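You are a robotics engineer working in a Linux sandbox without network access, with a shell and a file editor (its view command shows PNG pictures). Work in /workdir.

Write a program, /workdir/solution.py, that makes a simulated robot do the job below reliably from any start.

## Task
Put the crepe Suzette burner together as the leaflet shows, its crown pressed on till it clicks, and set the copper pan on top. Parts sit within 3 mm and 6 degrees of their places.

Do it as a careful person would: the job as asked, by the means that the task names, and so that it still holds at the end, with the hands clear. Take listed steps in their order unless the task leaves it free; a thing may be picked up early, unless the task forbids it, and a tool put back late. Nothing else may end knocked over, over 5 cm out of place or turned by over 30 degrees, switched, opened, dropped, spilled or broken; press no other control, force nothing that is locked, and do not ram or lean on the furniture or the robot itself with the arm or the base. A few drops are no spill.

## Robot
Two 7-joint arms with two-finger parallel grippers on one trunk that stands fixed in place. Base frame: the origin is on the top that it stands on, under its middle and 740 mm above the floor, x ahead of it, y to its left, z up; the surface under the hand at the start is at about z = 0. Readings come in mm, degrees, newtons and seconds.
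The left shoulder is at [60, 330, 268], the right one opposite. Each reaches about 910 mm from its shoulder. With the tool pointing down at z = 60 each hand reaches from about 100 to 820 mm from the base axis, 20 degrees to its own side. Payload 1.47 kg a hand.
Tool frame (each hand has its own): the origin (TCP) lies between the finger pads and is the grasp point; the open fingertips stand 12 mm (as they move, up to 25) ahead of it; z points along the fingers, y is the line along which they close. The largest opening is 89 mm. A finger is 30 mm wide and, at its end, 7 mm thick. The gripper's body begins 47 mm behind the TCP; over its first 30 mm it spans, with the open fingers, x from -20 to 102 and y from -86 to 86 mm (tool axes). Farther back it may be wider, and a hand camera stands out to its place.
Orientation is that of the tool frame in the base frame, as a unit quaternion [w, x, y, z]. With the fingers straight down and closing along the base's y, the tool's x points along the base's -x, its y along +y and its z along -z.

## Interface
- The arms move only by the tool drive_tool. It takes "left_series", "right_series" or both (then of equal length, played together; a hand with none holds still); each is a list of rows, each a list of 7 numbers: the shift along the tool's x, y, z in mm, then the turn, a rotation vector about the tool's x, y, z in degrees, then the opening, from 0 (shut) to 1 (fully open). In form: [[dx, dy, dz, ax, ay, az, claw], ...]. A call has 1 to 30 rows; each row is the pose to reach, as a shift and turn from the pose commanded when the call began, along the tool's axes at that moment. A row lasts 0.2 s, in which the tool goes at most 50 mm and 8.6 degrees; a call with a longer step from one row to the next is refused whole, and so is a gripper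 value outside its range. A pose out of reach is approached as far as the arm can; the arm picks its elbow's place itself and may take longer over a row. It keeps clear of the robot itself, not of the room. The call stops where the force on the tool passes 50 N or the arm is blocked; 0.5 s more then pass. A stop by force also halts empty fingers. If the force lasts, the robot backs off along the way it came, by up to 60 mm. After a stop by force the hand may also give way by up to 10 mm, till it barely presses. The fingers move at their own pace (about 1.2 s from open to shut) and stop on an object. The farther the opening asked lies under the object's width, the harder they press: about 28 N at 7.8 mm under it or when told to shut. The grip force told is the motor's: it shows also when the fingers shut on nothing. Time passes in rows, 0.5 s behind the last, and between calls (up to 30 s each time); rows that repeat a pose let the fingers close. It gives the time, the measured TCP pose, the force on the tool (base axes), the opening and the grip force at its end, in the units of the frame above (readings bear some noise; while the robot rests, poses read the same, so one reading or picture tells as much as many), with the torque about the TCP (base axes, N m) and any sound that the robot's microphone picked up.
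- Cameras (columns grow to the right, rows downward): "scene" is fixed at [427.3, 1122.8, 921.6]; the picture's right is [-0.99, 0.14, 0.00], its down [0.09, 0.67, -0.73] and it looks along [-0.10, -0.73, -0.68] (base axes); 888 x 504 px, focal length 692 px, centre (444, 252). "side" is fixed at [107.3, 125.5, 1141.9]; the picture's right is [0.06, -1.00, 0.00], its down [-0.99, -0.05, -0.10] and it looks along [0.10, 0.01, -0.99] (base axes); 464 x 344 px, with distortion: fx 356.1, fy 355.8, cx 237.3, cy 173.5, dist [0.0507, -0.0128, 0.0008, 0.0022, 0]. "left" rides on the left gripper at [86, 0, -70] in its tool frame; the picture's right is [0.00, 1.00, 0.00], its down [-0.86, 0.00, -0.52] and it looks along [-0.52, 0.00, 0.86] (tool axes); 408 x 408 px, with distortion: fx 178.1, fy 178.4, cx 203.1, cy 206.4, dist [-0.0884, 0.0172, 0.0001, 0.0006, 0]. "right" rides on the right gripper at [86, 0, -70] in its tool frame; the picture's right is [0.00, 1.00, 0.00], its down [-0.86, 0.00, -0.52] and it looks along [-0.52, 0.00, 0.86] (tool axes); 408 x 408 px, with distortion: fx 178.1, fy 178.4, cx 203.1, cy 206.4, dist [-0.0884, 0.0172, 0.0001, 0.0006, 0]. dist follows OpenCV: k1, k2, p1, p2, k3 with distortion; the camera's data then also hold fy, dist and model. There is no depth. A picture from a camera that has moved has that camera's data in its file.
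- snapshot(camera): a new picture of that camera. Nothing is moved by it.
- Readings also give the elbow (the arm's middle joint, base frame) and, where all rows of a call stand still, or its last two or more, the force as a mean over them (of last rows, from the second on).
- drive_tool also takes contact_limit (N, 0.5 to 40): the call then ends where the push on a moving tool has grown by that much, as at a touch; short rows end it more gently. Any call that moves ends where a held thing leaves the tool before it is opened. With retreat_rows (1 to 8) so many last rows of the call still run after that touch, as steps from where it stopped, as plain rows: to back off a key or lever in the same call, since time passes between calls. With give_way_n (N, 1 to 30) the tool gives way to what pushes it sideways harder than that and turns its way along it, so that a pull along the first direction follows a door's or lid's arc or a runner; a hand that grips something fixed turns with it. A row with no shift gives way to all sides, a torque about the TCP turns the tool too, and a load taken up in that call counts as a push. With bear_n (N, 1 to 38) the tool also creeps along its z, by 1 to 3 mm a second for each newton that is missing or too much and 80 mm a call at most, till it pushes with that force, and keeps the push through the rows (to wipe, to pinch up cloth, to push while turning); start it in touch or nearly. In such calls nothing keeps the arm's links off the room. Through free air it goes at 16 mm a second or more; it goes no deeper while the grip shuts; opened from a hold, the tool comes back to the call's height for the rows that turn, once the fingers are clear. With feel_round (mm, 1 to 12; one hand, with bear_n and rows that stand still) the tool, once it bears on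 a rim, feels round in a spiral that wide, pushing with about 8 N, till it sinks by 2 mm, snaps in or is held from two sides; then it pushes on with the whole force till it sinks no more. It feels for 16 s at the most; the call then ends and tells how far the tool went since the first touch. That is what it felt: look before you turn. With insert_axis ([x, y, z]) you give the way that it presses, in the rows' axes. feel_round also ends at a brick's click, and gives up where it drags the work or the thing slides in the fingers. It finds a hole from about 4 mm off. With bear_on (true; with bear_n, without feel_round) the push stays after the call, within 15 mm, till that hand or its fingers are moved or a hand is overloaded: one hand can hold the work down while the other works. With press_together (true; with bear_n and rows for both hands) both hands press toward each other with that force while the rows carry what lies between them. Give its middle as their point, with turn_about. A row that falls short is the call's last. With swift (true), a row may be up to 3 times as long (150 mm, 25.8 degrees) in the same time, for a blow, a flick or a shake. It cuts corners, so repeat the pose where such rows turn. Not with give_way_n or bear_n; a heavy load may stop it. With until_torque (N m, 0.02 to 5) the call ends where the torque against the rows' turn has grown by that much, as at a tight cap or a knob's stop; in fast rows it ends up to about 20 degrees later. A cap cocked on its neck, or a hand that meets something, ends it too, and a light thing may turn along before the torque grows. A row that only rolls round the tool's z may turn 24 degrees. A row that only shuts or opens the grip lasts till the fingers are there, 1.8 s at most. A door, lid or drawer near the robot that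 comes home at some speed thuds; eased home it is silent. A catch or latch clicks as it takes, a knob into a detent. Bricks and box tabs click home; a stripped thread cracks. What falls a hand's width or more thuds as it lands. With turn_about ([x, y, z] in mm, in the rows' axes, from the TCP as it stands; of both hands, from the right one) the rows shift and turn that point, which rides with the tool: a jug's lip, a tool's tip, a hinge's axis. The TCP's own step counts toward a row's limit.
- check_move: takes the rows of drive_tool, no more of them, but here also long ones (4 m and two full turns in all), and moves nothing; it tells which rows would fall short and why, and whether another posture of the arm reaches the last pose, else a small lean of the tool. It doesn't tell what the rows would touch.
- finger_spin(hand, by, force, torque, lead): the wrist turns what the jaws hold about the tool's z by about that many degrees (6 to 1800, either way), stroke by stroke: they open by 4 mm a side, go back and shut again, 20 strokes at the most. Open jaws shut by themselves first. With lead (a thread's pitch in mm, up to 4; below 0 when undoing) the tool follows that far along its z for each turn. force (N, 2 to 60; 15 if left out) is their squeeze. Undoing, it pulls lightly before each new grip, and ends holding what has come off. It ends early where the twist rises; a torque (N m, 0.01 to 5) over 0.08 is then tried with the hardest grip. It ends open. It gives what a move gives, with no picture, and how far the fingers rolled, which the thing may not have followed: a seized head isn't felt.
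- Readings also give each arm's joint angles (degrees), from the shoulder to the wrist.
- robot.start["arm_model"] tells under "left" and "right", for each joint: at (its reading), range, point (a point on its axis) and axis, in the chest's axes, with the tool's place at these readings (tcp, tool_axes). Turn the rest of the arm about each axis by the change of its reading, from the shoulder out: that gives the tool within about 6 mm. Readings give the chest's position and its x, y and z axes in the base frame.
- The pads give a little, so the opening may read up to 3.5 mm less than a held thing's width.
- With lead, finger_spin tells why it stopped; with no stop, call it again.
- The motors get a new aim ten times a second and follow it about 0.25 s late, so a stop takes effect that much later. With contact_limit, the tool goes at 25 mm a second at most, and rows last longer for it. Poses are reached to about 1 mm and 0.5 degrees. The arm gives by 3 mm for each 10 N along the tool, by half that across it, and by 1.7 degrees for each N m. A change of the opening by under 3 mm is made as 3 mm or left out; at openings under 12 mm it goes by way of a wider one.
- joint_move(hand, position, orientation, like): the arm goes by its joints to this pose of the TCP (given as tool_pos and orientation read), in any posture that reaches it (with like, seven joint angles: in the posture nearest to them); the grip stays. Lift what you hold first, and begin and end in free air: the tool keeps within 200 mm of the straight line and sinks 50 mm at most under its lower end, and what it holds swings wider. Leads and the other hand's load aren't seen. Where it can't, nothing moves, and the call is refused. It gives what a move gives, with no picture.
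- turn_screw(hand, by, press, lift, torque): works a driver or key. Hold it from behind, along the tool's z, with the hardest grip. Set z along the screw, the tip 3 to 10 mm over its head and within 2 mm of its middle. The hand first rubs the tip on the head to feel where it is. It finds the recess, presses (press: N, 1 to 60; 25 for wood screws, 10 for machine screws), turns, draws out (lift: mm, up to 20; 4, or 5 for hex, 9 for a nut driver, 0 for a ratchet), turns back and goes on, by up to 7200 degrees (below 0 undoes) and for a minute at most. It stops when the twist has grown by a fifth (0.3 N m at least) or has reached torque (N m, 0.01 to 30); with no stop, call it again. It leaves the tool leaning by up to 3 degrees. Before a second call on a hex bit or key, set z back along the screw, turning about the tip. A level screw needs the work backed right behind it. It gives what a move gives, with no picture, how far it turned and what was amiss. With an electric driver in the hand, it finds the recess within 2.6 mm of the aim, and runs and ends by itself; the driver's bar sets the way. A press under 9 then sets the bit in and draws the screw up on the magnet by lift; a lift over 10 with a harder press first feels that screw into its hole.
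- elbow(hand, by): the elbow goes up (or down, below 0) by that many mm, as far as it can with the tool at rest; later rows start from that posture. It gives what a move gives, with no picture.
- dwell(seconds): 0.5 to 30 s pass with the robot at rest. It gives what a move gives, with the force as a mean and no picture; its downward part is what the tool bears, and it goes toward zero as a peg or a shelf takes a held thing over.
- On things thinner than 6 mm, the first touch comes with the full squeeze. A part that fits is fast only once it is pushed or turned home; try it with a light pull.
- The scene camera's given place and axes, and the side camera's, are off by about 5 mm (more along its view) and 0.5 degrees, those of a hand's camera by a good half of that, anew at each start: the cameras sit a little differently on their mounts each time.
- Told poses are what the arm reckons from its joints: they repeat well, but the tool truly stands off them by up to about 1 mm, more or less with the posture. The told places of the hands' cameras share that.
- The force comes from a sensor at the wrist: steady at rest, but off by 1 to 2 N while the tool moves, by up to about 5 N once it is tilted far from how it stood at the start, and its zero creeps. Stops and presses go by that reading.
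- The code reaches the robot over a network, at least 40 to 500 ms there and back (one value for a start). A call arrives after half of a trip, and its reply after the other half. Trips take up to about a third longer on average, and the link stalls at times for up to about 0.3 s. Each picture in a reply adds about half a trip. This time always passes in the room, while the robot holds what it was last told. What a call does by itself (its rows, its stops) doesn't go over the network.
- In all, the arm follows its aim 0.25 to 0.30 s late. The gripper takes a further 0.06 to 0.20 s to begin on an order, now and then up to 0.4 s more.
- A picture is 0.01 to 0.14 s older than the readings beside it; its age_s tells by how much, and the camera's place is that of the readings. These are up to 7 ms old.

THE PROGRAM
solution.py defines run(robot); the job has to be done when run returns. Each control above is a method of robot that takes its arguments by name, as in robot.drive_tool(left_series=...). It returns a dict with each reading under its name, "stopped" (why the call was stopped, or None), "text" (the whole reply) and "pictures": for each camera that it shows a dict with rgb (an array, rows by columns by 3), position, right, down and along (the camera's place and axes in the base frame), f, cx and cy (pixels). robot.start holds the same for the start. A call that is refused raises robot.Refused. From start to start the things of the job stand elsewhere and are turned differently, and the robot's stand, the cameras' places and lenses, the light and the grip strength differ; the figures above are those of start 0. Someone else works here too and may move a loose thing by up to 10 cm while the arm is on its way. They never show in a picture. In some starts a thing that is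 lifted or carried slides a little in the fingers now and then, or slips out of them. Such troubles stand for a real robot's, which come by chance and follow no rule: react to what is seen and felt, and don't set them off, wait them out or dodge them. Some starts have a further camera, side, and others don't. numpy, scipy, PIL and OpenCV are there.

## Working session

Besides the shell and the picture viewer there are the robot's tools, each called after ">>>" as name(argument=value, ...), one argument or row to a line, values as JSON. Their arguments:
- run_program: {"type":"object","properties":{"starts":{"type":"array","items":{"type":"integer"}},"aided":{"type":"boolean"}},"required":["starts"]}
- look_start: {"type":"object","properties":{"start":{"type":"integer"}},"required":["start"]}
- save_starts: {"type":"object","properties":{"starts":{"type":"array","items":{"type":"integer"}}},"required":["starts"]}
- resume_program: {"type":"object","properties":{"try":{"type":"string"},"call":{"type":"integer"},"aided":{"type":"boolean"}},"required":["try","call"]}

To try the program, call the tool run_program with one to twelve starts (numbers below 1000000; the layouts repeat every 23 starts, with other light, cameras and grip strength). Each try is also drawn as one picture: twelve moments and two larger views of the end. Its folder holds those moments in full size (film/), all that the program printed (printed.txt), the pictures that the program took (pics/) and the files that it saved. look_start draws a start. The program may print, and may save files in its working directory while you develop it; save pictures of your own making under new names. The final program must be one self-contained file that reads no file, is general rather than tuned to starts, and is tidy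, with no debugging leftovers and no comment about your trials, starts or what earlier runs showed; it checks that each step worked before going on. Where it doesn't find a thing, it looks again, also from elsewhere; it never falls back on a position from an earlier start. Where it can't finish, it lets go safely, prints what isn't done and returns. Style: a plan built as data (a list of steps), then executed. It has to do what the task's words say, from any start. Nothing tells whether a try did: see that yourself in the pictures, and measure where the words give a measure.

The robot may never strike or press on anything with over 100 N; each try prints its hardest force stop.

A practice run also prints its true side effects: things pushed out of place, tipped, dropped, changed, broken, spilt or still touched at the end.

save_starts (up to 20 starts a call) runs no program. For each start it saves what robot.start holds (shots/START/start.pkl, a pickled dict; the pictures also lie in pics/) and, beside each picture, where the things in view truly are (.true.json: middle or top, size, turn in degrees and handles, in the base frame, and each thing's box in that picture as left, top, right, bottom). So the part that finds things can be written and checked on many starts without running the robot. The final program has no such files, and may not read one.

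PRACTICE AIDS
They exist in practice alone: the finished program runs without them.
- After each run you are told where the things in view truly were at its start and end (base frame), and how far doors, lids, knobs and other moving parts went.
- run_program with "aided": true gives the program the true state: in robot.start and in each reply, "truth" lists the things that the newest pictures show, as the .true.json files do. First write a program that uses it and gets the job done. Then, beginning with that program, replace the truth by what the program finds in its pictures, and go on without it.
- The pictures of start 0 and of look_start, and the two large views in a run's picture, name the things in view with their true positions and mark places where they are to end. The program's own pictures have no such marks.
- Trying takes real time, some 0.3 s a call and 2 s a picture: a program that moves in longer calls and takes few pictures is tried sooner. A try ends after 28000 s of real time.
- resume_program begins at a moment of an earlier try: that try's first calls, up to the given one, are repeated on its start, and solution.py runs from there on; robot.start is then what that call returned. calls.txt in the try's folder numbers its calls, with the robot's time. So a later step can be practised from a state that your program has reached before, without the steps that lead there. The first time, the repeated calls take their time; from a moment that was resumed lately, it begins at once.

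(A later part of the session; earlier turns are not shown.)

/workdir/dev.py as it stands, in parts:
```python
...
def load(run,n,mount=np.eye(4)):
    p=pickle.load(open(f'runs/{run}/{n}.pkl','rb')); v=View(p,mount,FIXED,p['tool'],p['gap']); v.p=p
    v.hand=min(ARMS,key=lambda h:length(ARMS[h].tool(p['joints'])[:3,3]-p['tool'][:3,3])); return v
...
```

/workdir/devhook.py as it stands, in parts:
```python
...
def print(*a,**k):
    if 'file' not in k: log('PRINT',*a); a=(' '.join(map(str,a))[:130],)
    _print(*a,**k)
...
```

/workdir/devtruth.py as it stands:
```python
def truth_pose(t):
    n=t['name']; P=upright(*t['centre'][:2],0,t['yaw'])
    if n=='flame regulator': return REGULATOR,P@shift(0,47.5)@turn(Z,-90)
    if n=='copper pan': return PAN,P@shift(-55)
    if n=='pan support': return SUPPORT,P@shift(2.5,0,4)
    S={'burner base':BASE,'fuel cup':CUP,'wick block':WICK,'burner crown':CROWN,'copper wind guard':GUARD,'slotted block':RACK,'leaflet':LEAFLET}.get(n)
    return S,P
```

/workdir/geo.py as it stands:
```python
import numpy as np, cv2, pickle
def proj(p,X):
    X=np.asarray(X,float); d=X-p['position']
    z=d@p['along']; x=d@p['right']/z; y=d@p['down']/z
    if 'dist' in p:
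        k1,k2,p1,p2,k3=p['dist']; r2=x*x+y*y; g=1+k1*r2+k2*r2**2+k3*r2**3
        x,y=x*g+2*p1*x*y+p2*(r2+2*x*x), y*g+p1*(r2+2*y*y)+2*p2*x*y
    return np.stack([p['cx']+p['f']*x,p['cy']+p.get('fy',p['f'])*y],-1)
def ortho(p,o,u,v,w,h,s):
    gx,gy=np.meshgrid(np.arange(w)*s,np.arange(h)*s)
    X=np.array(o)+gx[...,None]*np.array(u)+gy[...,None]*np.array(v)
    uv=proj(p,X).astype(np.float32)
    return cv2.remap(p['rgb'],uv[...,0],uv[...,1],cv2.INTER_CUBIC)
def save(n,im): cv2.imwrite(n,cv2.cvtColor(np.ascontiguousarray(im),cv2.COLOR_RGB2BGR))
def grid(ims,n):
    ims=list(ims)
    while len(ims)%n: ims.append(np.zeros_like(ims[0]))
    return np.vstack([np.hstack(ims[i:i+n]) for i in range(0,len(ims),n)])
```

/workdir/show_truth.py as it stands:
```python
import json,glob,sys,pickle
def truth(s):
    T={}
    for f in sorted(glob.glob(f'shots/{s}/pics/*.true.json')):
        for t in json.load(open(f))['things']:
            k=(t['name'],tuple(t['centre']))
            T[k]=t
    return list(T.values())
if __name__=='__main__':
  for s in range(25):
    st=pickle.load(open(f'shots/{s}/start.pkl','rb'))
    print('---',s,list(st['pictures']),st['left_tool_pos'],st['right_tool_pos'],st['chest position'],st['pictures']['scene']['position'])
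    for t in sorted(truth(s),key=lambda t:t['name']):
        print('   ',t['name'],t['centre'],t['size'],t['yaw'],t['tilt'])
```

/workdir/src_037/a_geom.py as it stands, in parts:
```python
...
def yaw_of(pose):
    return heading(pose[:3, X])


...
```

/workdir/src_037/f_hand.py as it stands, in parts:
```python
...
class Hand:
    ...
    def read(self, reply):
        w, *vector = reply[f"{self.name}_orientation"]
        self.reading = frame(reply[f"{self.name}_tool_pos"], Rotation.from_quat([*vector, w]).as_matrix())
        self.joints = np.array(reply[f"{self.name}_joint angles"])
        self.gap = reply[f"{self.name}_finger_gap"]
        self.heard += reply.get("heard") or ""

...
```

>>> run_program(
  starts=[56,58,59,60,61,62,63,67],
  aided=true,
)

```text
start 56: the program ran to its end; ended at 578 s after 316 calls; force stops 0; side effects: none; picture: runs/037_start56/film.png
truly, at the start (base frame, mm): burner base middle [404.0, 157.0, 36.0], turned -54.0 degrees; fuel cup middle [232.0, 235.0, 18.0], turned 68.0 degrees; wick block middle [403.0, 644.0, 27.0], turned -116.0 degrees; flame regulator middle [492.0, 439.0, 8.0], turned -160.0 degrees; copper wind guard middle [179.0, -31.0, 42.0], turned -146.0 degrees; pan support middle [278.0, 384.0, 29.0], turned -85.0 degrees; pan support middle [323.0, 388.0, 29.0], turned -85.0 degrees; pan support middle [368.0, 392.0, 29.0], turned -85.0 degrees; copper pan middle [357.0, -331.0, 22.0], turned -75.0 degrees; burner crown middle [250.0, 491.0, 7.0], turned 33.0 degrees; leaflet middle [674.0, 159.0, 133.0], turned -89.0 degrees; slotted block middle [323.0, 386.0, 8.0], turned -85.0 degrees; bag of sugar middle [707.0, 670.0, 69.0], turned -100.0 degrees
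truly, at the end (base frame, mm): burner base middle [404.0, 157.0, 36.0], turned -54.0 degrees; fuel cup middle [404.0, 156.0, 42.0], turned 72.0 degrees; wick block middle [405.0, 157.0, 55.0], turned -113.0 degrees; flame regulator middle [367.0, 129.0, 72.0], turned -54.0 degrees; copper wind guard middle [405.0, 157.0, 58.0], turned -54.0 degrees; pan support middle [353.0, 180.0, 95.0], turned 156.0 degrees; pan support middle [411.0, 101.0, 95.0], turned -84.0 degrees; pan support middle [450.0, 190.0, 95.0], turned 36.0 degrees; copper pan middle [437.0, 114.0, 134.0], turned -53.0 degrees; burner crown middle [404.0, 156.0, 57.0], turned -35.0 degrees; slotted block middle [323.0, 386.0, 8.0], turned -85.0 degrees
The burner is put together and the pan is on top.

start 58: the program ran to its end; ended at 548 s after 334 calls; force stops 0; side effects: none; picture: runs/037_start58/film.png
truly, at the start (base frame, mm): burner base middle [240.0, 191.0, 36.0], turned 100.0 degrees; fuel cup middle [381.0, 251.0, 18.0], turned -173.0 degrees; wick block middle [208.0, 554.0, 27.0], turned -78.0 degrees; flame regulator middle [236.0, 412.0, 8.0], turned -19.0 degrees; copper wind guard middle [422.0, 93.0, 42.0], turned -82.0 degrees; pan support middle [412.0, 528.0, 29.0], turned -123.0 degrees; pan support middle [450.0, 504.0, 29.0], turned -123.0 degrees; pan support middle [488.0, 480.0, 29.0], turned -123.0 degrees; copper pan middle [333.0, -249.0, 22.0], turned 16.0 degrees; burner crown middle [364.0, 717.0, 7.0], turned 114.0 degrees; leaflet middle [656.0, 246.0, 133.0], turned -93.0 degrees; can of fruit middle [707.0, -270.0, 58.0], turned -96.0 degrees
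truly, at the end (base frame, mm): burner base middle [240.0, 191.0, 36.0], turned 100.0 degrees; fuel cup middle [241.0, 191.0, 42.0], turned -166.0 degrees; wick block middle [241.0, 191.0, 55.0], turned -159.0 degrees; flame regulator middle [288.0, 199.0, 72.0], turned 99.0 degrees; copper wind guard middle [240.0, 192.0, 58.0], turned 99.0 degrees; pan support middle [261.0, 245.0, 95.0], turned 69.0 degrees; pan support middle [185.0, 184.0, 95.0], turned -171.0 degrees; pan support middle [276.0, 148.0, 95.0], turned -51.0 degrees; copper pan middle [230.0, 245.0, 134.0], turned 101.0 degrees; burner crown middle [241.0, 191.0, 57.0], turned 42.0 degrees; slotted block middle [449.0, 502.0, 8.0], turned -122.0 degrees
lay the regulator on the crown: the flame regulator is not where it was
The burner is put together and the pan is on top.

start 59: the program ran to its end; ended at 640 s after 332 calls; force stops 0; side effects: none; picture: runs/037_start59/film.png
truly, at the start (base frame, mm): burner base middle [263.0, -211.0, 36.0], turned -176.0 degrees; fuel cup middle [-22.0, -180.0, 18.0], turned 42.0 degrees; wick block middle [61.0, -117.0, 27.0], turned -118.0 degrees; flame regulator middle [343.0, 27.0, 8.0], turned -3.0 degrees; copper wind guard middle [487.0, -135.0, 42.0], turned -141.0 degrees; pan support middle [75.0, 118.0, 29.0], turned -39.0 degrees; pan support middle [104.0, 153.0, 29.0], turned -39.0 degrees; pan support middle [132.0, 188.0, 29.0], turned -39.0 degrees; copper pan middle [622.0, -350.0, 22.0], turned -32.0 degrees; burner crown middle [174.0, 288.0, 7.0], turned 6.0 degrees; leaflet middle [572.0, 100.0, 133.0], turned -46.0 degrees
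truly, at the end (base frame, mm): burner base middle [263.0, -211.0, 36.0], turned -176.0 degrees; fuel cup middle [263.0, -211.0, 42.0], turned 150.0 degrees; wick block middle [263.0, -212.0, 55.0], turned -144.0 degrees; flame regulator middle [261.0, -166.0, 72.0], turned -176.0 degrees; copper wind guard middle [264.0, -210.0, 58.0], turned -176.0 degrees; pan support middle [268.0, -266.0, 95.0], turned -86.0 degrees; pan support middle [213.0, -185.0, 95.0], turned 154.0 degrees; pan support middle [311.0, -179.0, 95.0], turned 34.0 degrees; copper pan middle [209.0, -217.0, 134.0], turned -172.0 degrees; burner crown middle [263.0, -211.0, 57.0], turned 71.0 degrees; bag of sugar middle [167.0, 549.0, 69.0], turned -55.0 degrees
lay the regulator on the crown: the flame regulator is not where it was
The burner is put together and the pan is on top.

start 60: the program ran to its end; ended at 632 s after 331 calls; force stops 0; side effects: none; picture: runs/037_start60/film.png
truly, at the start (base frame, mm): burner base middle [166.0, 57.0, 36.0], turned 95.0 degrees; fuel cup middle [184.0, 534.0, 18.0], turned -131.0 degrees; wick block middle [441.0, 299.0, 27.0], turned 12.0 degrees; flame regulator middle [286.0, 284.0, 8.0], turned 114.0 degrees; copper wind guard middle [184.0, -175.0, 42.0], turned -146.0 degrees; pan support middle [238.0, 415.0, 29.0], turned -79.0 degrees; pan support middle [282.0, 424.0, 29.0], turned -79.0 degrees; pan support middle [326.0, 432.0, 29.0], turned -79.0 degrees; copper pan middle [416.0, -330.0, 22.0], turned -89.0 degrees; burner crown middle [411.0, 179.0, 7.0], turned 117.0 degrees; leaflet middle [621.0, 115.0, 133.0], turned -88.0 degrees; slotted block middle [282.0, 422.0, 8.0], turned -79.0 degrees
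truly, at the end (base frame, mm): burner base middle [166.0, 57.0, 36.0], turned 95.0 degrees; fuel cup middle [166.0, 56.0, 42.0], turned 145.0 degrees; wick block middle [167.0, 56.0, 55.0], turned -37.0 degrees; flame regulator middle [214.0, 60.0, 72.0], turned 94.0 degrees; copper wind guard middle [166.0, 56.0, 58.0], turned 95.0 degrees; pan support middle [190.0, 107.0, 95.0], turned 64.0 degrees; pan support middle [110.0, 50.0, 95.0], turned -175.0 degrees; copper pan middle [164.0, 111.0, 134.0], turned 95.0 degrees; burner crown middle [166.0, 56.0, 57.0], turned 90.0 degrees; slotted block middle [282.0, 422.0, 8.0], turned -79.0 degrees
put the wick block in the cup: the wick block is not where it was
The burner is put together and the pan is on top.

start 61: the program ran to its end; ended at 536 s after 317 calls; force stops 0; side effects: none; picture: runs/037_start61/film.png
truly, at the start (base frame, mm): burner base middle [261.0, -226.0, 36.0], turned 172.0 degrees; fuel cup middle [232.0, 148.0, 18.0], turned 177.0 degrees; wick block middle [16.0, 100.0, 27.0], turned -7.0 degrees; flame regulator middle [226.0, -57.0, 8.0], turned -109.0 degrees; copper wind guard middle [236.0, -463.0, 42.0], turned -97.0 degrees; pan support middle [123.0, 62.0, 29.0], turned -88.0 degrees; pan support middle [168.0, 63.0, 29.0], turned -88.0 degrees; pan support middle [213.0, 65.0, 29.0], turned -88.0 degrees; copper pan middle [384.0, -673.0, 22.0], turned -5.0 degrees; burner crown middle [460.0, 131.0, 7.0], turned 88.0 degrees; leaflet middle [561.0, -285.0, 133.0], turned -92.0 degrees; slotted block middle [168.0, 61.0, 8.0], turned -88.0 degrees; can of fruit middle [607.0, -770.0, 58.0], turned -96.0 degrees
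truly, at the end (base frame, mm): burner base middle [261.0, -226.0, 36.0], turned 172.0 degrees; fuel cup middle [262.0, -226.0, 42.0], turned 140.0 degrees; wick block middle [262.0, -226.0, 55.0], turned -90.0 degrees; flame regulator middle [269.0, -180.0, 72.0], turned 171.0 degrees; copper wind guard middle [262.0, -226.0, 58.0], turned 171.0 degrees; pan support middle [315.0, -206.0, 95.0], turned 21.0 degrees; pan support middle [218.0, -192.0, 95.0], turned 140.0 degrees; pan support middle [254.0, -283.0, 95.0], turned -99.0 degrees; copper pan middle [207.0, -221.0, 134.0], turned 175.0 degrees; burner crown middle [262.0, -226.0, 57.0], turned 66.0 degrees
The burner is put together and the pan is on top.

start 62: the program ran to its end; ended at 480 s after 284 calls; force stops 0; side effects: none; picture: runs/037_start62/film.png
truly, at the start (base frame, mm): burner base middle [293.0, 173.0, 36.0], turned -75.0 degrees; fuel cup middle [357.0, 342.0, 18.0], turned 142.0 degrees; wick block middle [184.0, 342.0, 27.0], turned 155.0 degrees; flame regulator middle [299.0, 577.0, 8.0], turned -62.0 degrees; copper wind guard middle [218.0, -62.0, 42.0], turned -179.0 degrees; pan support middle [318.0, 435.0, 29.0], turned -86.0 degrees; pan support middle [363.0, 438.0, 29.0], turned -86.0 degrees; pan support middle [408.0, 441.0, 29.0], turned -86.0 degrees; copper pan middle [431.0, -292.0, 22.0], turned -88.0 degrees; burner crown middle [479.0, 219.0, 7.0], turned -20.0 degrees; slotted block middle [364.0, 436.0, 8.0], turned -86.0 degrees; leaflet middle [674.0, 151.0, 133.0], turned -91.0 degrees; bag of sugar middle [707.0, 670.0, 69.0], turned -100.0 degrees
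truly, at the end (base frame, mm): burner base middle [294.0, 173.0, 36.0], turned -75.0 degrees; fuel cup middle [294.0, 173.0, 42.0], turned 142.0 degrees; wick block middle [294.0, 173.0, 55.0], turned 140.0 degrees; flame regulator middle [249.0, 160.0, 72.0], turned -74.0 degrees; copper wind guard middle [294.0, 172.0, 58.0], turned -75.0 degrees; pan support middle [254.0, 211.0, 95.0], turned 136.0 degrees; pan support middle [348.0, 186.0, 95.0], turned 16.0 degrees; pan support middle [280.0, 118.0, 95.0], turned -104.0 degrees; copper pan middle [310.0, 120.0, 134.0], turned -74.0 degrees; burner crown middle [294.0, 173.0, 57.0], turned -49.0 degrees; slotted block middle [363.0, 436.0, 8.0], turned -86.0 degrees
The burner is put together and the pan is on top.

start 63: the program ran to its end; ended at 521 s after 304 calls; force stops 0; side effects: none; picture: runs/037_start63/film.png
truly, at the start (base frame, mm): burner base middle [375.0, 144.0, 36.0], turned -11.0 degrees; fuel cup middle [196.0, 268.0, 18.0], turned 87.0 degrees; wick block middle [143.0, 559.0, 27.0], turned 11.0 degrees; flame regulator middle [392.0, 302.0, 8.0], turned 99.0 degrees; copper wind guard middle [186.0, 56.0, 42.0], turned -100.0 degrees; pan support middle [368.0, 506.0, 29.0], turned -121.0 degrees; pan support middle [407.0, 483.0, 29.0], turned -121.0 degrees; pan support middle [445.0, 459.0, 29.0], turned -121.0 degrees; copper pan middle [403.0, -290.0, 22.0], turned -79.0 degrees; burner crown middle [223.0, 457.0, 7.0], turned 32.0 degrees; leaflet middle [658.0, 164.0, 133.0], turned -90.0 degrees; slotted block middle [406.0, 481.0, 8.0], turned -121.0 degrees
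truly, at the end (base frame, mm): burner base middle [375.0, 144.0, 36.0], turned -11.0 degrees; fuel cup middle [375.0, 145.0, 42.0], turned 107.0 degrees; wick block middle [375.0, 145.0, 55.0], turned 0.0 degrees; flame regulator middle [366.0, 97.0, 72.0], turned -11.0 degrees; copper wind guard middle [375.0, 145.0, 58.0], turned -11.0 degrees; pan support middle [323.0, 126.0, 95.0], turned -161.0 degrees; pan support middle [386.0, 200.0, 95.0], turned 79.0 degrees; pan support middle [419.0, 107.0, 95.0], turned -42.0 degrees; copper pan middle [428.0, 134.0, 134.0], turned -11.0 degrees; burner crown middle [375.0, 145.0, 57.0], turned -23.0 degrees; slotted block middle [405.0, 481.0, 8.0], turned -121.0 degrees
The burner is put together and the pan is on top.

start 67: the program ran to its end; ended at 588 s after 345 calls; force stops 0; side effects: none; picture: runs/037_start67/film.png
truly, at the start (base frame, mm): burner base middle [235.0, 56.0, 36.0], turned 172.0 degrees; fuel cup middle [156.0, 539.0, 18.0], turned 51.0 degrees; wick block middle [397.0, 394.0, 27.0], turned -90.0 degrees; flame regulator middle [262.0, 263.0, 8.0], turned 115.0 degrees; copper wind guard middle [166.0, -143.0, 42.0], turned -89.0 degrees; pan support middle [233.0, 421.0, 29.0], turned -103.0 degrees; pan support middle [277.0, 411.0, 29.0], turned -103.0 degrees; pan support middle [321.0, 401.0, 29.0], turned -103.0 degrees; copper pan middle [401.0, -320.0, 22.0], turned -10.0 degrees; burner crown middle [329.0, 522.0, 7.0], turned 97.0 degrees; leaflet middle [510.0, 86.0, 133.0], turned -91.0 degrees; slotted block middle [276.0, 409.0, 8.0], turned -103.0 degrees
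truly, at the end (base frame, mm): burner base middle [235.0, 56.0, 36.0], turned 172.0 degrees; wick block middle [236.0, 55.0, 55.0], turned 171.0 degrees; flame regulator middle [242.0, 102.0, 72.0], turned 171.0 degrees; copper wind guard middle [234.0, 55.0, 58.0], turned 172.0 degrees; pan support middle [286.0, 77.0, 95.0], turned 22.0 degrees; pan support middle [190.0, 90.0, 95.0], turned 142.0 degrees; pan support middle [227.0, 0.0, 95.0], turned -98.0 degrees; copper pan middle [180.0, 66.0, 134.0], turned 170.0 degrees; burner crown middle [235.0, 56.0, 57.0], turned 14.0 degrees; slotted block middle [276.0, 409.0, 8.0], turned -103.0 degrees; bag of sugar middle [657.0, 620.0, 69.0], turned -100.0 degrees
set the fuel cup in the base's ring: the fuel cup is not where it was
lay the regulator on the crown: the flame regulator is not where it was
The burner is put together and the pan is on top.
```

```bash
cd /workdir; for s in 56 58 59 60 61 62 63 67; do echo == $s; awk '/===== set the pan on/{p=1} p' runs/037_start$s/log.txt | grep "MISFIT\|fit base\|choice\|PRINT\|STOP" | cut -c1-170; done
```

```text
== 56
477 --- choice right cost 2.68 grasp 0 tilt 39.8
506   fit base v[106] s0.63 e585 d[-0.6, -1.3, 0.8, 0.0, -0.0, 0.1] err[-0.5 0.5 z0.8/0.0 y0.4 t0.0/0] 0.8s
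510   fit base v[107] s0.60 e381 d[-0.1, 0.2, 0.7, 0.0, -0.0, 0.2] err[-0.5 0.7 z0.7/0.0 y0.6 t0.0/0] 0.7s
534   fit base v[109] s0.53 e174 d[0.5, 0.1, -0.4, 0.0, -0.0, 0.8] err[-0.1 0.4 z-0.4/0.0 y1.3 t0.0/0] 1.0s
534   fit base v[110] s0.54 e265 d[0.8, 0.5, 0.4, 0.0, 0.0, 0.4] err[0.4 0.4 z0.4/0.0 y0.9 t0.0/0] 0.6s
534   fit base v[111] s0.55 e241 d[0.6, 0.1, 0.3, -0.0, -0.0, -1.0] err[-0.0 0.3 z0.3/0.0 y-0.4 t0.0/0] 0.6s
534 MISFIT pan [1.75, -1.12, -0.03] err[-0.6 1.7 z112.7/112.0 y-0.2 t0.0/0] err[-0.5 0.7 z0.7/0.0 y0.6 t0.0/0]
542   fit base v[112] s0.65 e719 d[0.1, 0.0, 0.1, -0.0, -0.0, -0.3] err[-0.4 0.7 z0.1/0.0 y0.3 t0.0/0] 2.2s
553 drive r [479.5, 108.1, 140.9] F [0.0, -0.0, -2.0] gap 5.3 STOP stopped in row 7 (right hand): the force on the tool changed 
571   fit base v[113] s0.57 e173 d[0.3, 0.2, -0.4, -0.0, 0.0, -0.3] err[-0.2 0.6 z-0.4/0.0 y0.2 t0.0/0] 0.5s
571   fit base v[114] s0.58 e233 d[0.7, 0.1, -0.2, -0.0, -0.0, 0.4] err[0.0 0.2 z-0.2/0.0 y0.9 t0.0/0] 0.6s
571   fit base v[115] s0.58 e228 d[0.6, 0.1, 0.1, -0.0, -0.0, -1.1] err[-0.0 0.3 z0.1/0.0 y-0.5 t0.0/0] 0.6s
571 MISFIT pan [0.37, 1.22, 0.05] err[-0.0 1.0 z112.8/112.0 y-0.3 t0.1/0] err[-0.5 0.7 z0.7/0.0 y0.6 t0.0/0]
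578 PRINT The burner is put together and the pan is on top.
== 58
484 --- choice right cost 13.37 grasp 30 tilt 39.8
513   fit base v[115] s0.50 e664 d[-0.5, 1.1, 1.0, -0.0, 0.0, -0.1] err[-0.1 0.1 z1.0/0.0 y-0.2 t0.0/0] 1.0s
517   fit base v[116] s0.53 e637 d[0.1, 0.4, 1.0, -0.1, -0.0, 0.0] err[-0.5 0.1 z1.0/0.0 y-0.2 t0.1/0] 1.2s
540   fit base v[118] s0.45 e325 d[-0.6, -0.2, 0.6, -0.0, -0.0, -0.0] err[-0.1 -0.4 z0.6/0.0 y-0.2 t0.0/0] 0.7s
540   fit base v[119] s0.50 e168 d[0.5, 0.3, -0.0, 0.0, 0.0, 1.0] err[-0.8 0.6 z-0.0/0.0 y0.8 t0.0/0] 0.5s
540   fit base v[120] s0.51 e165 d[0.5, -0.8, -0.2, -0.0, -0.0, 0.3] err[0.2 0.8 z-0.2/0.0 y0.1 t0.1/0] 0.5s
540 MISFIT pan [0.15, -0.16, -0.56] err[-0.8 -0.0 z112.4/112.0 y-0.3 t0.0/0] err[-0.5 0.1 z1.0/0.0 y-0.2 t0.1/0]
548 PRINT The burner is put together and the pan is on top.
== 59
576 --- choice right cost 6.01 grasp 37 tilt 39.8
609   fit base v[110] s0.65 e845 d[-1.1, -0.4, 0.3, -0.0, 0.1, 0.0] err[0.5 0.3 z0.3/0.0 y-0.3 t0.1/0] 0.5s
613   fit base v[111] s0.63 e691 d[0.4, 0.4, 0.8, 0.0, 0.0, 0.0] err[0.1 -0.2 z0.8/0.0 y-0.3 t0.0/0] 0.5s
616 drive r [201.4, -140.6, 143.2] F [-0.0, -0.0, -3.0] gap 3.2 STOP stopped in row 8 (right hand): the force on the tool changed 
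633   fit base v[113] s0.61 e466 d[0.9, 0.0, 0.1, 0.0, -0.0, -0.1] err[-0.8 -0.3 z0.1/0.0 y-0.3 t0.0/0] 0.5s
633   fit base v[114] s0.81 e270 d[0.2, -0.2, 0.9, 0.0, -0.0, 0.1] err[-0.1 0.0 z0.9/0.0 y-0.1 t0.0/0] 0.5s
633   fit base v[115] s0.68 e223 d[0.8, 0.3, 0.1, -0.0, 0.0, -0.6] err[-0.7 -0.5 z0.1/0.0 y-0.8 t0.0/0] 0.5s
633 MISFIT pan [0.36, 1.08, -0.23] err[-0.0 -0.8 z112.5/112.0 y-0.9 t0.1/0] err[0.1 -0.2 z0.8/0.0 y-0.3 t0.0/0]
640 PRINT The burner is put together and the pan is on top.
== 60
494 --- choice left cost 12.27 grasp 28 tilt 39.8
524   fit base v[105] s0.65 e782 d[-0.2, -0.3, 0.6, -0.0, 0.0, -0.3] err[0.1 -1.5 z0.6/0.0 y0.0 t0.0/0] 1.1s
528   fit base v[106] s0.64 e666 d[-0.2, -0.4, 0.9, -0.1, -0.0, 0.2] err[0.5 -1.7 z0.9/0.0 y0.2 t0.1/0] 0.6s
552   fit base v[108] s0.62 e392 d[0.1, 0.5, 0.4, -0.0, -0.0, 0.4] err[-0.0 -1.7 z0.4/0.0 y0.6 t0.0/0] 0.6s
552   fit base v[109] s0.59 e127 d[0.9, 0.4, -0.4, -0.0, 0.0, -0.2] err[0.1 -0.8 z-0.4/0.0 y0.0 t0.0/0] 0.5s
552   fit base v[110] s0.57 e202 d[0.0, 0.0, 0.4, -0.0, -0.0, -0.4] err[0.5 -1.7 z0.4/0.0 y-0.3 t0.0/0] 0.6s
552 MISFIT pan [2.21, -1.3, -0.29] err[0.9 -1.2 z112.6/112.0 y-0.1 t0.0/0] err[0.5 -1.7 z0.9/0.0 y0.2 t0.1/0]
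558   fit base v[111] s0.73 e1110 d[0.1, 0.3, 0.2, -0.0, 0.0, -0.0] err[0.2 -1.6 z0.2/0.0 y0.1 t0.1/0] 0.9s
570 drive l [249.5, 21.7, 136.8] F [0.0, 2.0, 1.0] gap 5.2 STOP stopped in row 6 (left hand): the force on the tool changed  
588   fit base v[112] s0.64 e387 d[0.2, 0.5, 1.1, -0.0, -0.1, 0.4] err[0.1 -1.6 z1.1/0.0 y0.5 t0.1/0] 0.8s
588   fit base v[113] s0.51 e139 d[0.6, 0.5, 0.5, -0.0, 0.0, -0.5] err[-0.0 -1.1 z0.5/0.0 y-0.3 t0.0/0] 0.6s
588   fit base v[114] s0.62 e192 d[-0.2, -0.1, 0.4, -0.0, -0.0, -0.5] err[0.7 -1.9 z0.4/0.0 y-0.3 t0.0/0] 0.7s
588 MISFIT pan [1.19, -1.97, -0.41] err[0.9 -1.9 z112.5/112.0 y0.1 t0.1/0] err[0.5 -1.7 z0.9/0.0 y0.2 t0.1/0]
594   fit base v[115] s0.73 e1130 d[-0.0, 0.4, 0.4, -0.1, 0.0, -0.1] err[0.1 -1.7 z0.4/0.0 y0.1 t0.1/0] 0.7s
606 drive l [249.2, 23.3, 134.7] F [-0.0, 0.0, 1.0] gap 5.2 STOP stopped in row 6 (left hand): the force on the tool changed  
624   fit base v[116] s0.63 e381 d[0.1, 0.4, 0.6, -0.0, -0.0, 0.3] err[0.1 -1.7 z0.6/0.0 y0.5 t0.0/0] 0.6s
624   fit base v[117] s0.58 e126 d[0.5, 0.0, -0.6, 0.0, 0.0, -0.4] err[0.5 -1.2 z-0.6/0.0 y-0.2 t0.0/0] 0.5s
624   fit base v[118] s0.62 e197 d[-0.0, 0.0, 0.7, -0.0, -0.0, -0.6] err[0.5 -1.7 z0.7/0.0 y-0.4 t0.1/0] 0.6s
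624 MISFIT pan [2.57, -0.48, -0.36] err[0.3 -1.4 z112.5/112.0 y-0.4 t0.1/0] err[0.5 -1.7 z0.9/0.0 y0.2 t0.1/0]
632 PRINT The burner is put together and the pan is on top.
== 61
466 --- choice right cost 8.71 grasp 35 tilt 39.8
504   fit base v[107] s0.56 e651 d[0.2, 0.4, 0.2, -0.1, 0.0, 0.2] err[-1.0 0.1 z0.2/0.0 y-0.3 t0.1/0] 0.5s
508   fit base v[108] s0.56 e574 d[-0.1, -0.1, 0.8, -0.1, -0.0, -0.0] err[-0.8 0.2 z0.8/0.0 y-0.4 t0.1/0] 1.1s
510   fit base v[109] s0.57 e583 d[0.1, 0.3, 0.6, -0.1, -0.0, -0.0] err[-0.9 -0.1 z0.6/0.0 y-0.4 t0.1/0] 0.8s
514 drive r [239.4, -137.7, 140.9] F [2.0, -1.0, -6.0] gap 5.2 STOP stopped in row 9 (right hand): the force on the tool changed 
530   fit base v[111] s0.53 e452 d[-0.2, -0.4, 1.4, -0.0, -0.0, 0.6] err[-0.7 0.3 z1.4/0.0 y0.2 t0.0/0] 0.7s
530   fit base v[112] s0.67 e244 d[-0.4, -0.7, 0.2, -0.0, -0.0, -0.3] err[-0.5 0.6 z0.2/0.0 y-0.7 t0.0/0] 0.5s
530   fit base v[113] s0.62 e216 d[-0.7, -0.1, -0.9, 0.0, -0.0, -0.0] err[-0.2 -0.1 z-0.9/0.0 y-0.4 t0.0/0] 0.5s
530 MISFIT pan [0.61, 0.67, -0.39] err[-1.1 0.4 z112.2/112.0 y0.2 t0.1/0] err[-0.9 -0.1 z0.6/0.0 y-0.4 t0.1/0]
536 PRINT The burner is put together and the pan is on top.
== 62
395 --- choice right cost 5.2 grasp 0 tilt 39.8
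402   fit base v[96] s0.81 e1184 d[-1.7, 1.5, -1.8, 0.0, 0.1, 0.3] err[-0.4 2.3 z-1.8/0.0 y0.7 t0.1/0] 0.6s
407   fit base v[97] s0.78 e1488 d[2.3, 2.9, -2.6, 0.5, -0.1, 0.3] err[2.1 -1.2 z-2.6/0.0 y0.7 t0.5/0] 0.6s
413   fit base v[98] s0.83 e1375 d[2.6, -1.0, -2.6, -0.2, -0.4, 0.2] err[-1.6 -2.6 z-2.6/0.0 y0.6 t0.4/0] 0.7s
416   fit base v[99] s0.82 e1338 d[-0.3, -1.7, -2.2, -0.3, 0.0, 0.3] err[-3.1 0.1 z-2.2/0.0 y0.7 t0.3/0] 1.2s
420   fit base v[100] s0.80 e1447 d[0.1, 2.6, -2.7, 0.2, 0.4, 0.1] err[1.2 0.8 z-2.7/0.0 y0.5 t0.4/0] 0.6s
446   fit base v[105] s0.70 e553 d[-0.4, -0.2, -0.2, -0.0, -0.0, 0.0] err[-0.4 -0.5 z-0.2/0.0 y0.4 t0.0/0] 0.7s
450   fit base v[106] s0.69 e381 d[-0.1, 0.0, 0.2, 0.0, 0.0, 0.0] err[-0.4 -0.4 z0.2/0.0 y0.4 t0.0/0] 2.1s
473   fit base v[108] s0.55 e169 d[0.1, 0.2, 0.1, 0.0, 0.0, 0.3] err[-0.2 -0.4 z0.1/0.0 y0.8 t0.0/0] 0.8s
473   fit base v[109] s0.65 e191 d[0.7, 0.4, 0.0, 0.0, -0.0, 0.4] err[0.2 -0.9 z0.0/0.0 y0.9 t0.0/0] 1.1s
473   fit base v[110] s0.63 e349 d[0.5, 0.4, 0.4, -0.0, -0.0, -0.2] err[0.1 -0.8 z0.4/0.0 y0.3 t0.0/0] 0.9s
473 MISFIT pan [1.3, -0.45, -0.05] err[0.0 -0.7 z112.2/112.0 y-0.2 t0.0/0] err[-0.4 -0.4 z0.2/0.0 y0.4 t0.0/0]
480 PRINT The burner is put together and the pan is on top.
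== 63
447 --- choice right cost 12.03 grasp 37 tilt 39.8
485   fit base v[108] s0.61 e768 d[1.0, -0.1, 0.7, -0.0, 0.1, -1.0] err[0.2 -0.5 z0.7/0.0 y-0.5 t0.1/0] 1.1s
490   fit base v[109] s0.61 e654 d[0.6, -0.0, 1.7, -0.0, 0.1, -0.1] err[0.7 -0.7 z1.7/0.0 y-0.6 t0.1/0] 0.5s
492   fit base v[110] s0.61 e648 d[0.2, -0.1, 1.5, -0.1, 0.1, -0.0] err[0.9 -0.8 z1.5/0.0 y-0.6 t0.1/0] 0.8s
496 drive r [414.7, 63.7, 140.1] F [0.0, 1.0, -2.0] gap 4.5 STOP stopped in row 9 (right hand): the force on the tool changed 
514   fit base v[112] s0.52 e347 d[0.2, 1.2, -0.4, -0.0, 0.0, 0.2] err[1.3 0.3 z-0.4/0.0 y-0.4 t0.0/0] 0.7s
514   fit base v[113] s0.67 e170 d[-2.7, 1.0, -0.4, -0.0, 0.0, 0.4] err[-1.6 0.7 z-0.4/0.0 y-0.1 t0.0/0] 0.5s
514   fit base v[114] s0.71 e252 d[-0.7, -1.4, -0.3, -0.0, 0.0, 0.6] err[-0.1 -2.1 z-0.3/0.0 y0.1 t0.0/0] 0.7s
514 MISFIT pan [-0.25, -0.17, 0.04] err[1.6 -1.5 z113.5/112.0 y-0.7 t0.0/0] err[0.9 -0.8 z1.5/0.0 y-0.6 t0.1/0]
521 PRINT The burner is put together and the pan is on top.
== 67
459 --- choice right cost 16.7 grasp 33 tilt 39.8
469   fit base v[107] s0.80 e1329 d[3.1, -4.5, 2.3, -0.7, -0.1, -0.1] err[-2.0 5.2 z2.3/0.0 y-0.3 t0.7/0] 0.7s
473   fit base v[108] s0.72 e1223 d[-2.4, -1.4, 1.8, -0.2, 0.6, -0.1] err[3.0 1.3 z1.8/0.0 y-0.2 t0.7/0] 1.1s
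479   fit base v[109] s0.71 e1526 d[2.5, 1.3, 1.7, 0.0, 0.0, -0.0] err[-2.2 -0.6 z1.7/0.0 y-0.2 t0.0/0] 0.6s
483   fit base v[110] s0.80 e1396 d[4.1, -1.5, 2.1, -0.4, -0.0, -0.0] err[-3.5 2.3 z2.1/0.0 y-0.2 t0.4/0] 0.5s
487   fit base v[111] s0.72 e1441 d[-0.2, -3.8, 2.3, -0.3, 0.3, -0.1] err[1.2 4.0 z2.3/0.0 y-0.2 t0.4/0] 1.3s
521   fit base v[116] s0.55 e555 d[0.7, 0.9, -0.6, -0.0, 0.0, -0.1] err[-1.2 1.0 z-0.6/0.0 y-0.3 t0.0/0] 0.6s
525   fit base v[117] s0.59 e555 d[-0.1, -0.6, 0.3, -0.0, 0.1, 0.2] err[-1.0 1.5 z0.3/0.0 y-0.1 t0.1/0] 0.5s
527   fit base v[118] s0.60 e537 d[-0.2, 0.1, 0.2, -0.0, 0.1, 0.1] err[-0.8 1.4 z0.2/0.0 y-0.0 t0.1/0] 0.7s
531 drive r [238.5, 149.5, 141.5] F [0.0, -0.0, -3.0] gap 3.2 STOP stopped in row 9 (right hand): the force on the tool changed 
549   fit base v[120] s0.60 e398 d[0.2, -0.2, -0.5, -0.0, 0.0, -0.5] err[-1.0 1.6 z-0.5/0.0 y-0.6 t0.0/0] 0.6s
549   fit base v[121] s0.62 e209 d[-0.8, -0.2, -0.2, -0.0, 0.0, -0.3] err[-0.1 1.4 z-0.2/0.0 y-0.3 t0.0/0] 0.6s
549   fit base v[122] s0.70 e236 d[-1.0, -1.2, 0.3, -0.0, -0.0, -0.5] err[0.3 2.4 z0.3/0.0 y-0.5 t0.0/0] 0.6s
549 MISFIT pan [0.16, 1.45, -0.1] err[-0.7 1.3 z112.1/112.0 y0.1 t0.0/0] err[-0.8 1.4 z0.2/0.0 y-0.0 t0.1/0]
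554   fit base v[123] s0.68 e827 d[0.2, 0.1, 0.1, 0.0, -0.0, -0.4] err[-1.1 1.3 z0.1/0.0 y-0.4 t0.0/0] 0.8s
566 drive r [237.7, 147.5, 139.8] F [1.0, -0.0, 0.0] gap 3.2 STOP stopped in row 6 (right hand): the force on the tool changed 
582   fit base v[124] s0.59 e397 d[0.2, -0.2, -0.6, -0.0, 0.0, -0.6] err[-1.0 1.6 z-0.6/0.0 y-0.6 t0.0/0] 0.5s
582   fit base v[125] s0.69 e206 d[-0.7, -0.2, -0.0, -0.0, -0.0, -0.6] err[-0.1 1.5 z-0.0/0.0 y-0.7 t0.1/0] 0.6s
582   fit base v[126] s0.70 e239 d[-0.9, -1.1, 0.1, -0.0, 0.0, -0.3] err[0.2 2.4 z0.1/0.0 y-0.3 t0.0/0] 0.6s
582 MISFIT pan [-0.09, 0.41, -0.11] err[-0.1 1.3 z112.1/112.0 y-0.5 t0.0/0] err[-0.8 1.4 z0.2/0.0 y-0.0 t0.1/0]
588 PRINT The burner is put together and the pan is on top.
```

```bash
cd /workdir; for s in 60 56 59 61; do echo == $s; awk '/===== set the pan on/{p=1} p' runs/037_start$s/log.txt | grep " drive \|held z\|MISFIT\|DONE" | sed -n '3,100p' | cut -c1-130; done
```

```text
== 60
510 drive l [332.3, -235.6, 27.9] F [-0.0, 1.0, 0.0] gap 12.1  
511 drive l [332.7, -236.2, 29.1] F [1.0, -1.0, 2.0] gap 5.2  
511   held z 0.01 off [2.1, 1.0, 1.6, 1.0, -1.4, -1.1]
514 drive l [331.8, -234.6, 55.1] F [-0.0, 1.0, -5.0] gap 5.6  
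514   held z 25.49 off [2.1, 1.1, 1.6, 0.5, -1.4, -1.4]
524   held z 158.98 off [2.4, 1.2, 1.5, -0.3, -5.5, -1.5]
528 drive l [249.9, 20.7, 157.2] F [-0.0, 0.0, -4.0] gap 5.6  
528   held z 127.26 off [2.4, 1.3, 1.4, -0.2, -5.5, -1.5]
532 drive l [251.3, 20.7, 138.8] F [1.0, 1.0, 2.0] gap 5.2  
532   held z 113.55 off [3.3, 2.3, -0.5, 1.8, -6.7, -0.5]
536 drive l [251.0, 21.0, 139.2] F [-0.0, 0.0, -0.0] gap 12.1  
538 drive l [269.6, 10.8, 162.9] F [0.0, 0.0, -0.0] gap 12.1  
539 drive l [269.3, 10.4, 190.9] F [-0.0, 0.0, -0.0] gap 12.1  
552 MISFIT pan [2.21, -1.3, -0.29] err[0.9 -1.2 z112.6/112.0 y-0.1 t0.0/0] err[0.5 -1.7 z0.9/0.0 y0.2 t0.1/0]
561 drive l [270.4, 9.9, 164.9] F [-0.0, 1.0, -0.0] gap 12.1  
564 drive l [251.1, 21.6, 139.0] F [-0.0, 0.0, 0.0] gap 12.1  
566 drive l [251.2, 21.6, 139.0] F [-0.0, 1.0, 0.0] gap 5.6  
567 drive l [250.8, 20.6, 143.1] F [-0.0, 0.0, -4.0] gap 5.6  
568 drive l [249.9, 21.8, 143.7] F [-0.0, 0.0, -5.0] gap 5.6  
570 drive l [249.5, 21.7, 136.8] F [0.0, 2.0, 1.0] gap 5.2 STOP stopped in row 6 (left hand): the force on the tool changed  
572 drive l [249.5, 21.7, 136.7] F [-0.0, 0.0, 0.0] gap 12.1  
573 drive l [269.4, 10.7, 162.2] F [0.0, 0.0, -0.0] gap 12.1  
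575 drive l [269.3, 10.5, 188.9] F [-0.0, 0.0, -0.0] gap 12.1  
588 MISFIT pan [1.19, -1.97, -0.41] err[0.9 -1.9 z112.5/112.0 y0.1 t0.1/0] err[0.5 -1.7 z0.9/0.0 y0.2 t0.1/0]
597 drive l [268.5, 10.1, 162.4] F [-0.0, 0.0, 0.0] gap 12.1  
600 drive l [249.9, 22.3, 136.7] F [0.0, 0.0, -0.0] gap 12.1  
601 drive l [249.9, 22.3, 136.6] F [-0.0, 0.0, -0.0] gap 5.6  
603 drive l [249.6, 21.7, 141.1] F [-0.0, 0.0, -5.0] gap 5.6  
604 drive l [248.8, 23.2, 141.5] F [0.0, 0.0, -5.0] gap 5.6  
606 drive l [249.2, 23.3, 134.7] F [-0.0, 0.0, 1.0] gap 5.2 STOP stopped in row 6 (left hand): the force on the tool changed  
608 drive l [249.2, 23.3, 134.7] F [0.0, 0.0, -0.0] gap 12.1  
609 drive l [268.6, 12.8, 160.5] F [0.0, 0.0, 0.0] gap 12.1  
610 drive l [268.9, 12.6, 189.5] F [0.0, 0.0, 0.0] gap 12.1  
624 MISFIT pan [2.57, -0.48, -0.36] err[0.3 -1.4 z112.5/112.0 y-0.4 t0.1/0] err[0.5 -1.7 z0.9/0.0 y0.2 t0.1/0]
624 DONE pan [-0.6, -2.6, -0.4, 0.2, 0.0, -0.6] err[0.3 -1.4 z112.5/112.0 y-0.4 t0.1/0] 
== 56
493 drive r [395.5, -353.3, 28.0] F [0.0, -0.0, 1.0] gap 11.9  
495 drive r [395.3, -352.8, 28.9] F [-1.0, 1.0, 4.0] gap 5.3  
495   held z 1.5 off [-0.5, 1.0, 2.4, 1.8, 0.1, 0.2]
497 drive r [396.1, -353.7, 56.0] F [0.0, 0.0, -4.0] gap 5.3  
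497   held z 27.6 off [-0.5, 1.0, 2.4, 1.6, 0.1, 0.1]
506   held z 161.42 off [-0.5, 1.1, 2.4, 1.7, 0.1, 0.1]
510 drive r [479.7, 106.2, 158.5] F [-0.0, -0.0, -4.0] gap 5.3  
510   held z 128.27 off [-0.5, 1.1, 2.4, 1.7, 0.1, 0.1]
514 drive r [480.3, 106.4, 140.9] F [-0.0, 0.0, 4.0] gap 5.3  
514   held z 112.08 off [-0.5, 1.4, 2.4, 2.5, 0.1, 0.5]
517 drive r [480.5, 106.3, 140.7] F [-0.0, -0.0, 1.0] gap 11.9  
519 drive r [497.5, 94.6, 164.8] F [-0.0, 0.0, 1.0] gap 11.9  
520 drive r [497.9, 94.9, 191.5] F [-0.0, 0.0, 1.0] gap 11.9  
534 MISFIT pan [1.75, -1.12, -0.03] err[-0.6 1.7 z112.7/112.0 y-0.2 t0.0/0] err[-0.5 0.7 z0.7/0.0 y0.6 t0.0/0]
545 drive r [498.2, 94.9, 168.2] F [-0.0, -0.0, 1.0] gap 11.9  
547 drive r [480.8, 106.2, 140.7] F [0.0, -0.0, 1.0] gap 11.9  
549 drive r [480.8, 106.2, 140.9] F [-0.0, 0.0, 1.0] gap 5.3  
550 drive r [481.1, 106.0, 144.5] F [0.0, -0.0, -4.0] gap 5.3  
551 drive r [479.2, 107.4, 147.1] F [-0.0, -0.0, -4.0] gap 5.3  
553 drive r [479.5, 108.1, 140.9] F [0.0, -0.0, -2.0] gap 5.3 STOP stopped in row 7 (right hand): the force on the tool changed 
555 drive r [479.5, 108.2, 140.9] F [0.0, -0.0, 1.0] gap 11.9  
556 drive r [497.8, 95.9, 167.2] F [-0.0, 0.0, 1.0] gap 11.9  
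557 drive r [497.0, 96.1, 191.7] F [-0.0, -0.0, 1.0] gap 11.9  
571 MISFIT pan [0.37, 1.22, 0.05] err[-0.0 1.0 z112.8/112.0 y-0.3 t0.1/0] err[-0.5 0.7 z0.7/0.0 y0.6 t0.0/0]
571 DONE pan [-0.7, 1.1, 0.1, 0.0, 0.0, 0.1] err[-0.0 1.0 z112.8/112.0 y-0.3 t0.1/0] 
== 59
591 drive r [584.3, -411.3, 28.5] F [0.0, -0.0, 0.0] gap 12.0  
592 drive r [584.4, -410.1, 29.4] F [1.0, 2.0, 3.0] gap 4.4  
592   held z 1.11 off [-0.0, -2.2, 0.2, -0.8, 0.2, -0.4]
595 drive r [584.0, -411.3, 56.4] F [0.0, -0.0, -5.0] gap 4.4  
595   held z 27.72 off [-0.1, -2.2, 0.2, -0.7, 0.2, -0.5]
609   held z 158.37 off [-0.1, -2.2, 3.1, -0.4, 0.9, -0.4]
613 drive r [202.9, -141.5, 158.8] F [0.0, 0.0, -4.0] gap 3.7  
613   held z 127.32 off [-0.1, -2.2, 3.1, -0.3, 0.9, -0.4]
616 drive r [201.4, -140.6, 143.2] F [-0.0, -0.0, -3.0] gap 3.2 STOP stopped in row 8 (right hand): the force on the tool changed 
616   held z 113.14 off [-0.1, -2.3, 3.2, -0.8, 0.9, -0.4]
619 drive r [201.7, -140.5, 143.3] F [-0.0, -0.0, -0.0] gap 12.0  
620 drive r [187.7, -124.2, 169.3] F [-0.0, -0.0, -0.0] gap 12.0  
622 drive r [187.8, -124.1, 190.6] F [-0.0, -0.0, -0.0] gap 12.0  
633 MISFIT pan [0.36, 1.08, -0.23] err[-0.0 -0.8 z112.5/112.0 y-0.9 t0.1/0] err[0.1 -0.2 z0.8/0.0 y-0.3 t0.0/0]
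633 DONE pan [-0.5, -1.0, -0.2, 0.1, -0.0, 3.3] err[-0.0 -0.8 z112.5/112.0 y-0.9 t0.1/0] 
== 61
484 drive r [352.9, -756.2, 28.5] F [0.0, 0.0, -1.0] gap 12.0  
486 drive r [352.9, -756.3, 29.4] F [-0.0, 2.0, 1.0] gap 5.2  
486   held z 0.73 off [0.4, -1.7, 0.9, -1.2, 0.2, -0.1]
488 drive r [352.5, -757.8, 56.1] F [-0.0, 0.0, -5.0] gap 5.7  
488   held z 27.6 off [0.4, -1.8, 0.9, -0.9, 0.2, -0.1]
504   held z 160.17 off [0.2, -1.7, 0.5, -0.5, 1.1, -0.2]
508 drive r [240.0, -137.4, 156.2] F [2.0, -1.0, -6.0] gap 5.7  
508   held z 127.07 off [0.2, -1.7, 0.5, -0.5, 1.1, -0.2]
510 drive r [238.7, -138.1, 157.5] F [1.0, -0.0, -6.0] gap 5.7  
510   held z 127.92 off [0.2, -1.8, 0.5, -0.5, 1.1, -0.2]
514 drive r [239.4, -137.7, 140.9] F [2.0, -1.0, -6.0] gap 5.2 STOP stopped in row 9 (right hand): the force on the tool changed 
514   held z 112.8 off [0.2, -2.0, 0.5, -1.0, 1.0, -0.0]
516 drive r [238.9, -138.1, 141.0] F [2.0, -1.0, -1.0] gap 12.0  
517 drive r [234.5, -116.2, 167.0] F [1.0, -1.0, -1.0] gap 12.0  
518 drive r [234.7, -116.8, 190.4] F [1.0, -1.0, -2.0] gap 12.0  
530 MISFIT pan [0.61, 0.67, -0.39] err[-1.1 0.4 z112.2/112.0 y0.2 t0.1/0] err[-0.9 -0.1 z0.6/0.0 y-0.4 t0.1/0]
530 DONE pan [-0.5, -0.9, -0.4, 0.0, -0.1, 3.6] err[-1.1 0.4 z112.2/112.0 y0.2 t0.1/0] 
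```

```bash
cd /workdir; cat > q5.py <<'E'
exec(open('dev.py').read())
for run,ns in (('037_start59',range(110,116)),('037_start61',range(107,114)),('037_start60',range(105,119)),('037_start56',range(106,116))):
    for n in ns:
        p=pickle.load(open(f'runs/{run}/v{n}.pkl','rb')); T={t['name']:t for t in p['truth']}; E={a:P for a,P,b in p['things']}
        t=T.get('copper pan'); P=truth_pose(t)[1]
        print(run,n,'true',t['middle'],P[:3,3].round(1),round(yaw_of(P),1),t['tilt'],'est',E['copper pan'][:3,3].round(1),round(yaw_of(E['copper pan']),1),'base',E['burner base'][:3,3].round(1),round(yaw_of(E['burner base']),1))
E
python q5.py; awk '/===== set the pan on/{p=1} p' runs/037_start59/log.txt | grep "joint" | cut -c1-130
```

```text
583 joint r [583.8, -413.5, 139.3] F [0.0, -0.0, 0.0] gap 12.0 q [-28, 31, 6, 94, 32, 78, 139] dq 1.76  
599 joint r [525.9, -289.0, 48.4] F [-0.0, -0.0, -4.0] gap 4.4 q [-22, 28, 14, 116, 35, 58, 133] dq 2.16  
600 joint r [466.3, -179.4, 48.1] F [0.0, -0.0, -5.0] gap 4.4 q [-8, 19, 13, 130, 46, 50, 133] dq 1.22  
602 joint r [436.4, -60.8, 113.1] F [0.0, -0.0, -5.0] gap 4.4 q [1, 15, 20, 125, 42, 56, 143] dq 0.67  
604 joint r [369.7, -27.6, 112.8] F [0.0, -0.0, -5.0] gap 4.4 q [10, 19, 20, 117, 28, 70, 132] dq 1.74  
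606 joint r [260.7, -46.8, 197.8] F [0.0, -0.0, -5.0] gap 4.4 q [16, 8, 28, 116, 13, 93, 114] dq 4.14  
608 joint r [251.6, -134.9, 198.3] F [-0.0, 0.0, -5.0] gap 4.4 q [39, -8, 20, 132, -14, 90, 66] dq 2.01  
609 joint r [202.1, -144.1, 190.5] F [0.0, -0.0, -5.0] gap 3.7 q [60, -29, 20, 153, -22, 79, 43] dq 1.97  
624 joint r [277.2, -128.8, 210.0] F [-0.0, 0.0, -0.0] gap 12.0 q [51, -22, -2, 141, -9, 75, -28] dq 0.88  
628 joint r [326.4, -265.6, 209.5] F [0.0, -0.0, -0.0] gap 12.0 q [17, -30, -11, 147, 6, 73, 46] dq 0.53  
633 joint r [178.8, -211.6, 209.9] F [0.0, -0.0, 0.0] gap 12.0 q [37, -54, -3, 160, 6, 87, -145] dq 1.74  
640 joint r [202.2, -534.2, 343.1] F [-0.0, 0.0, -0.0] gap 12.0 q [-53, -45, -1, 135, -1, 90, 2] dq 2.3  Traceback (most recent call last):
  File "/workdir/q5.py", line 6, in <module>
    print(run,n,'true',t['middle'],P[:3,3].round(1),round(yaw_of(P),1),t['tilt'],'est',E['copper pan'][:3,3].round(1),round(yaw_of(E['copper pan']),1),'base',E['burner base'][:3,3].round(1),round(yaw_of(E['burner base']),1))
                       ~^^^^^^^^^^
KeyError: 'middle'
```

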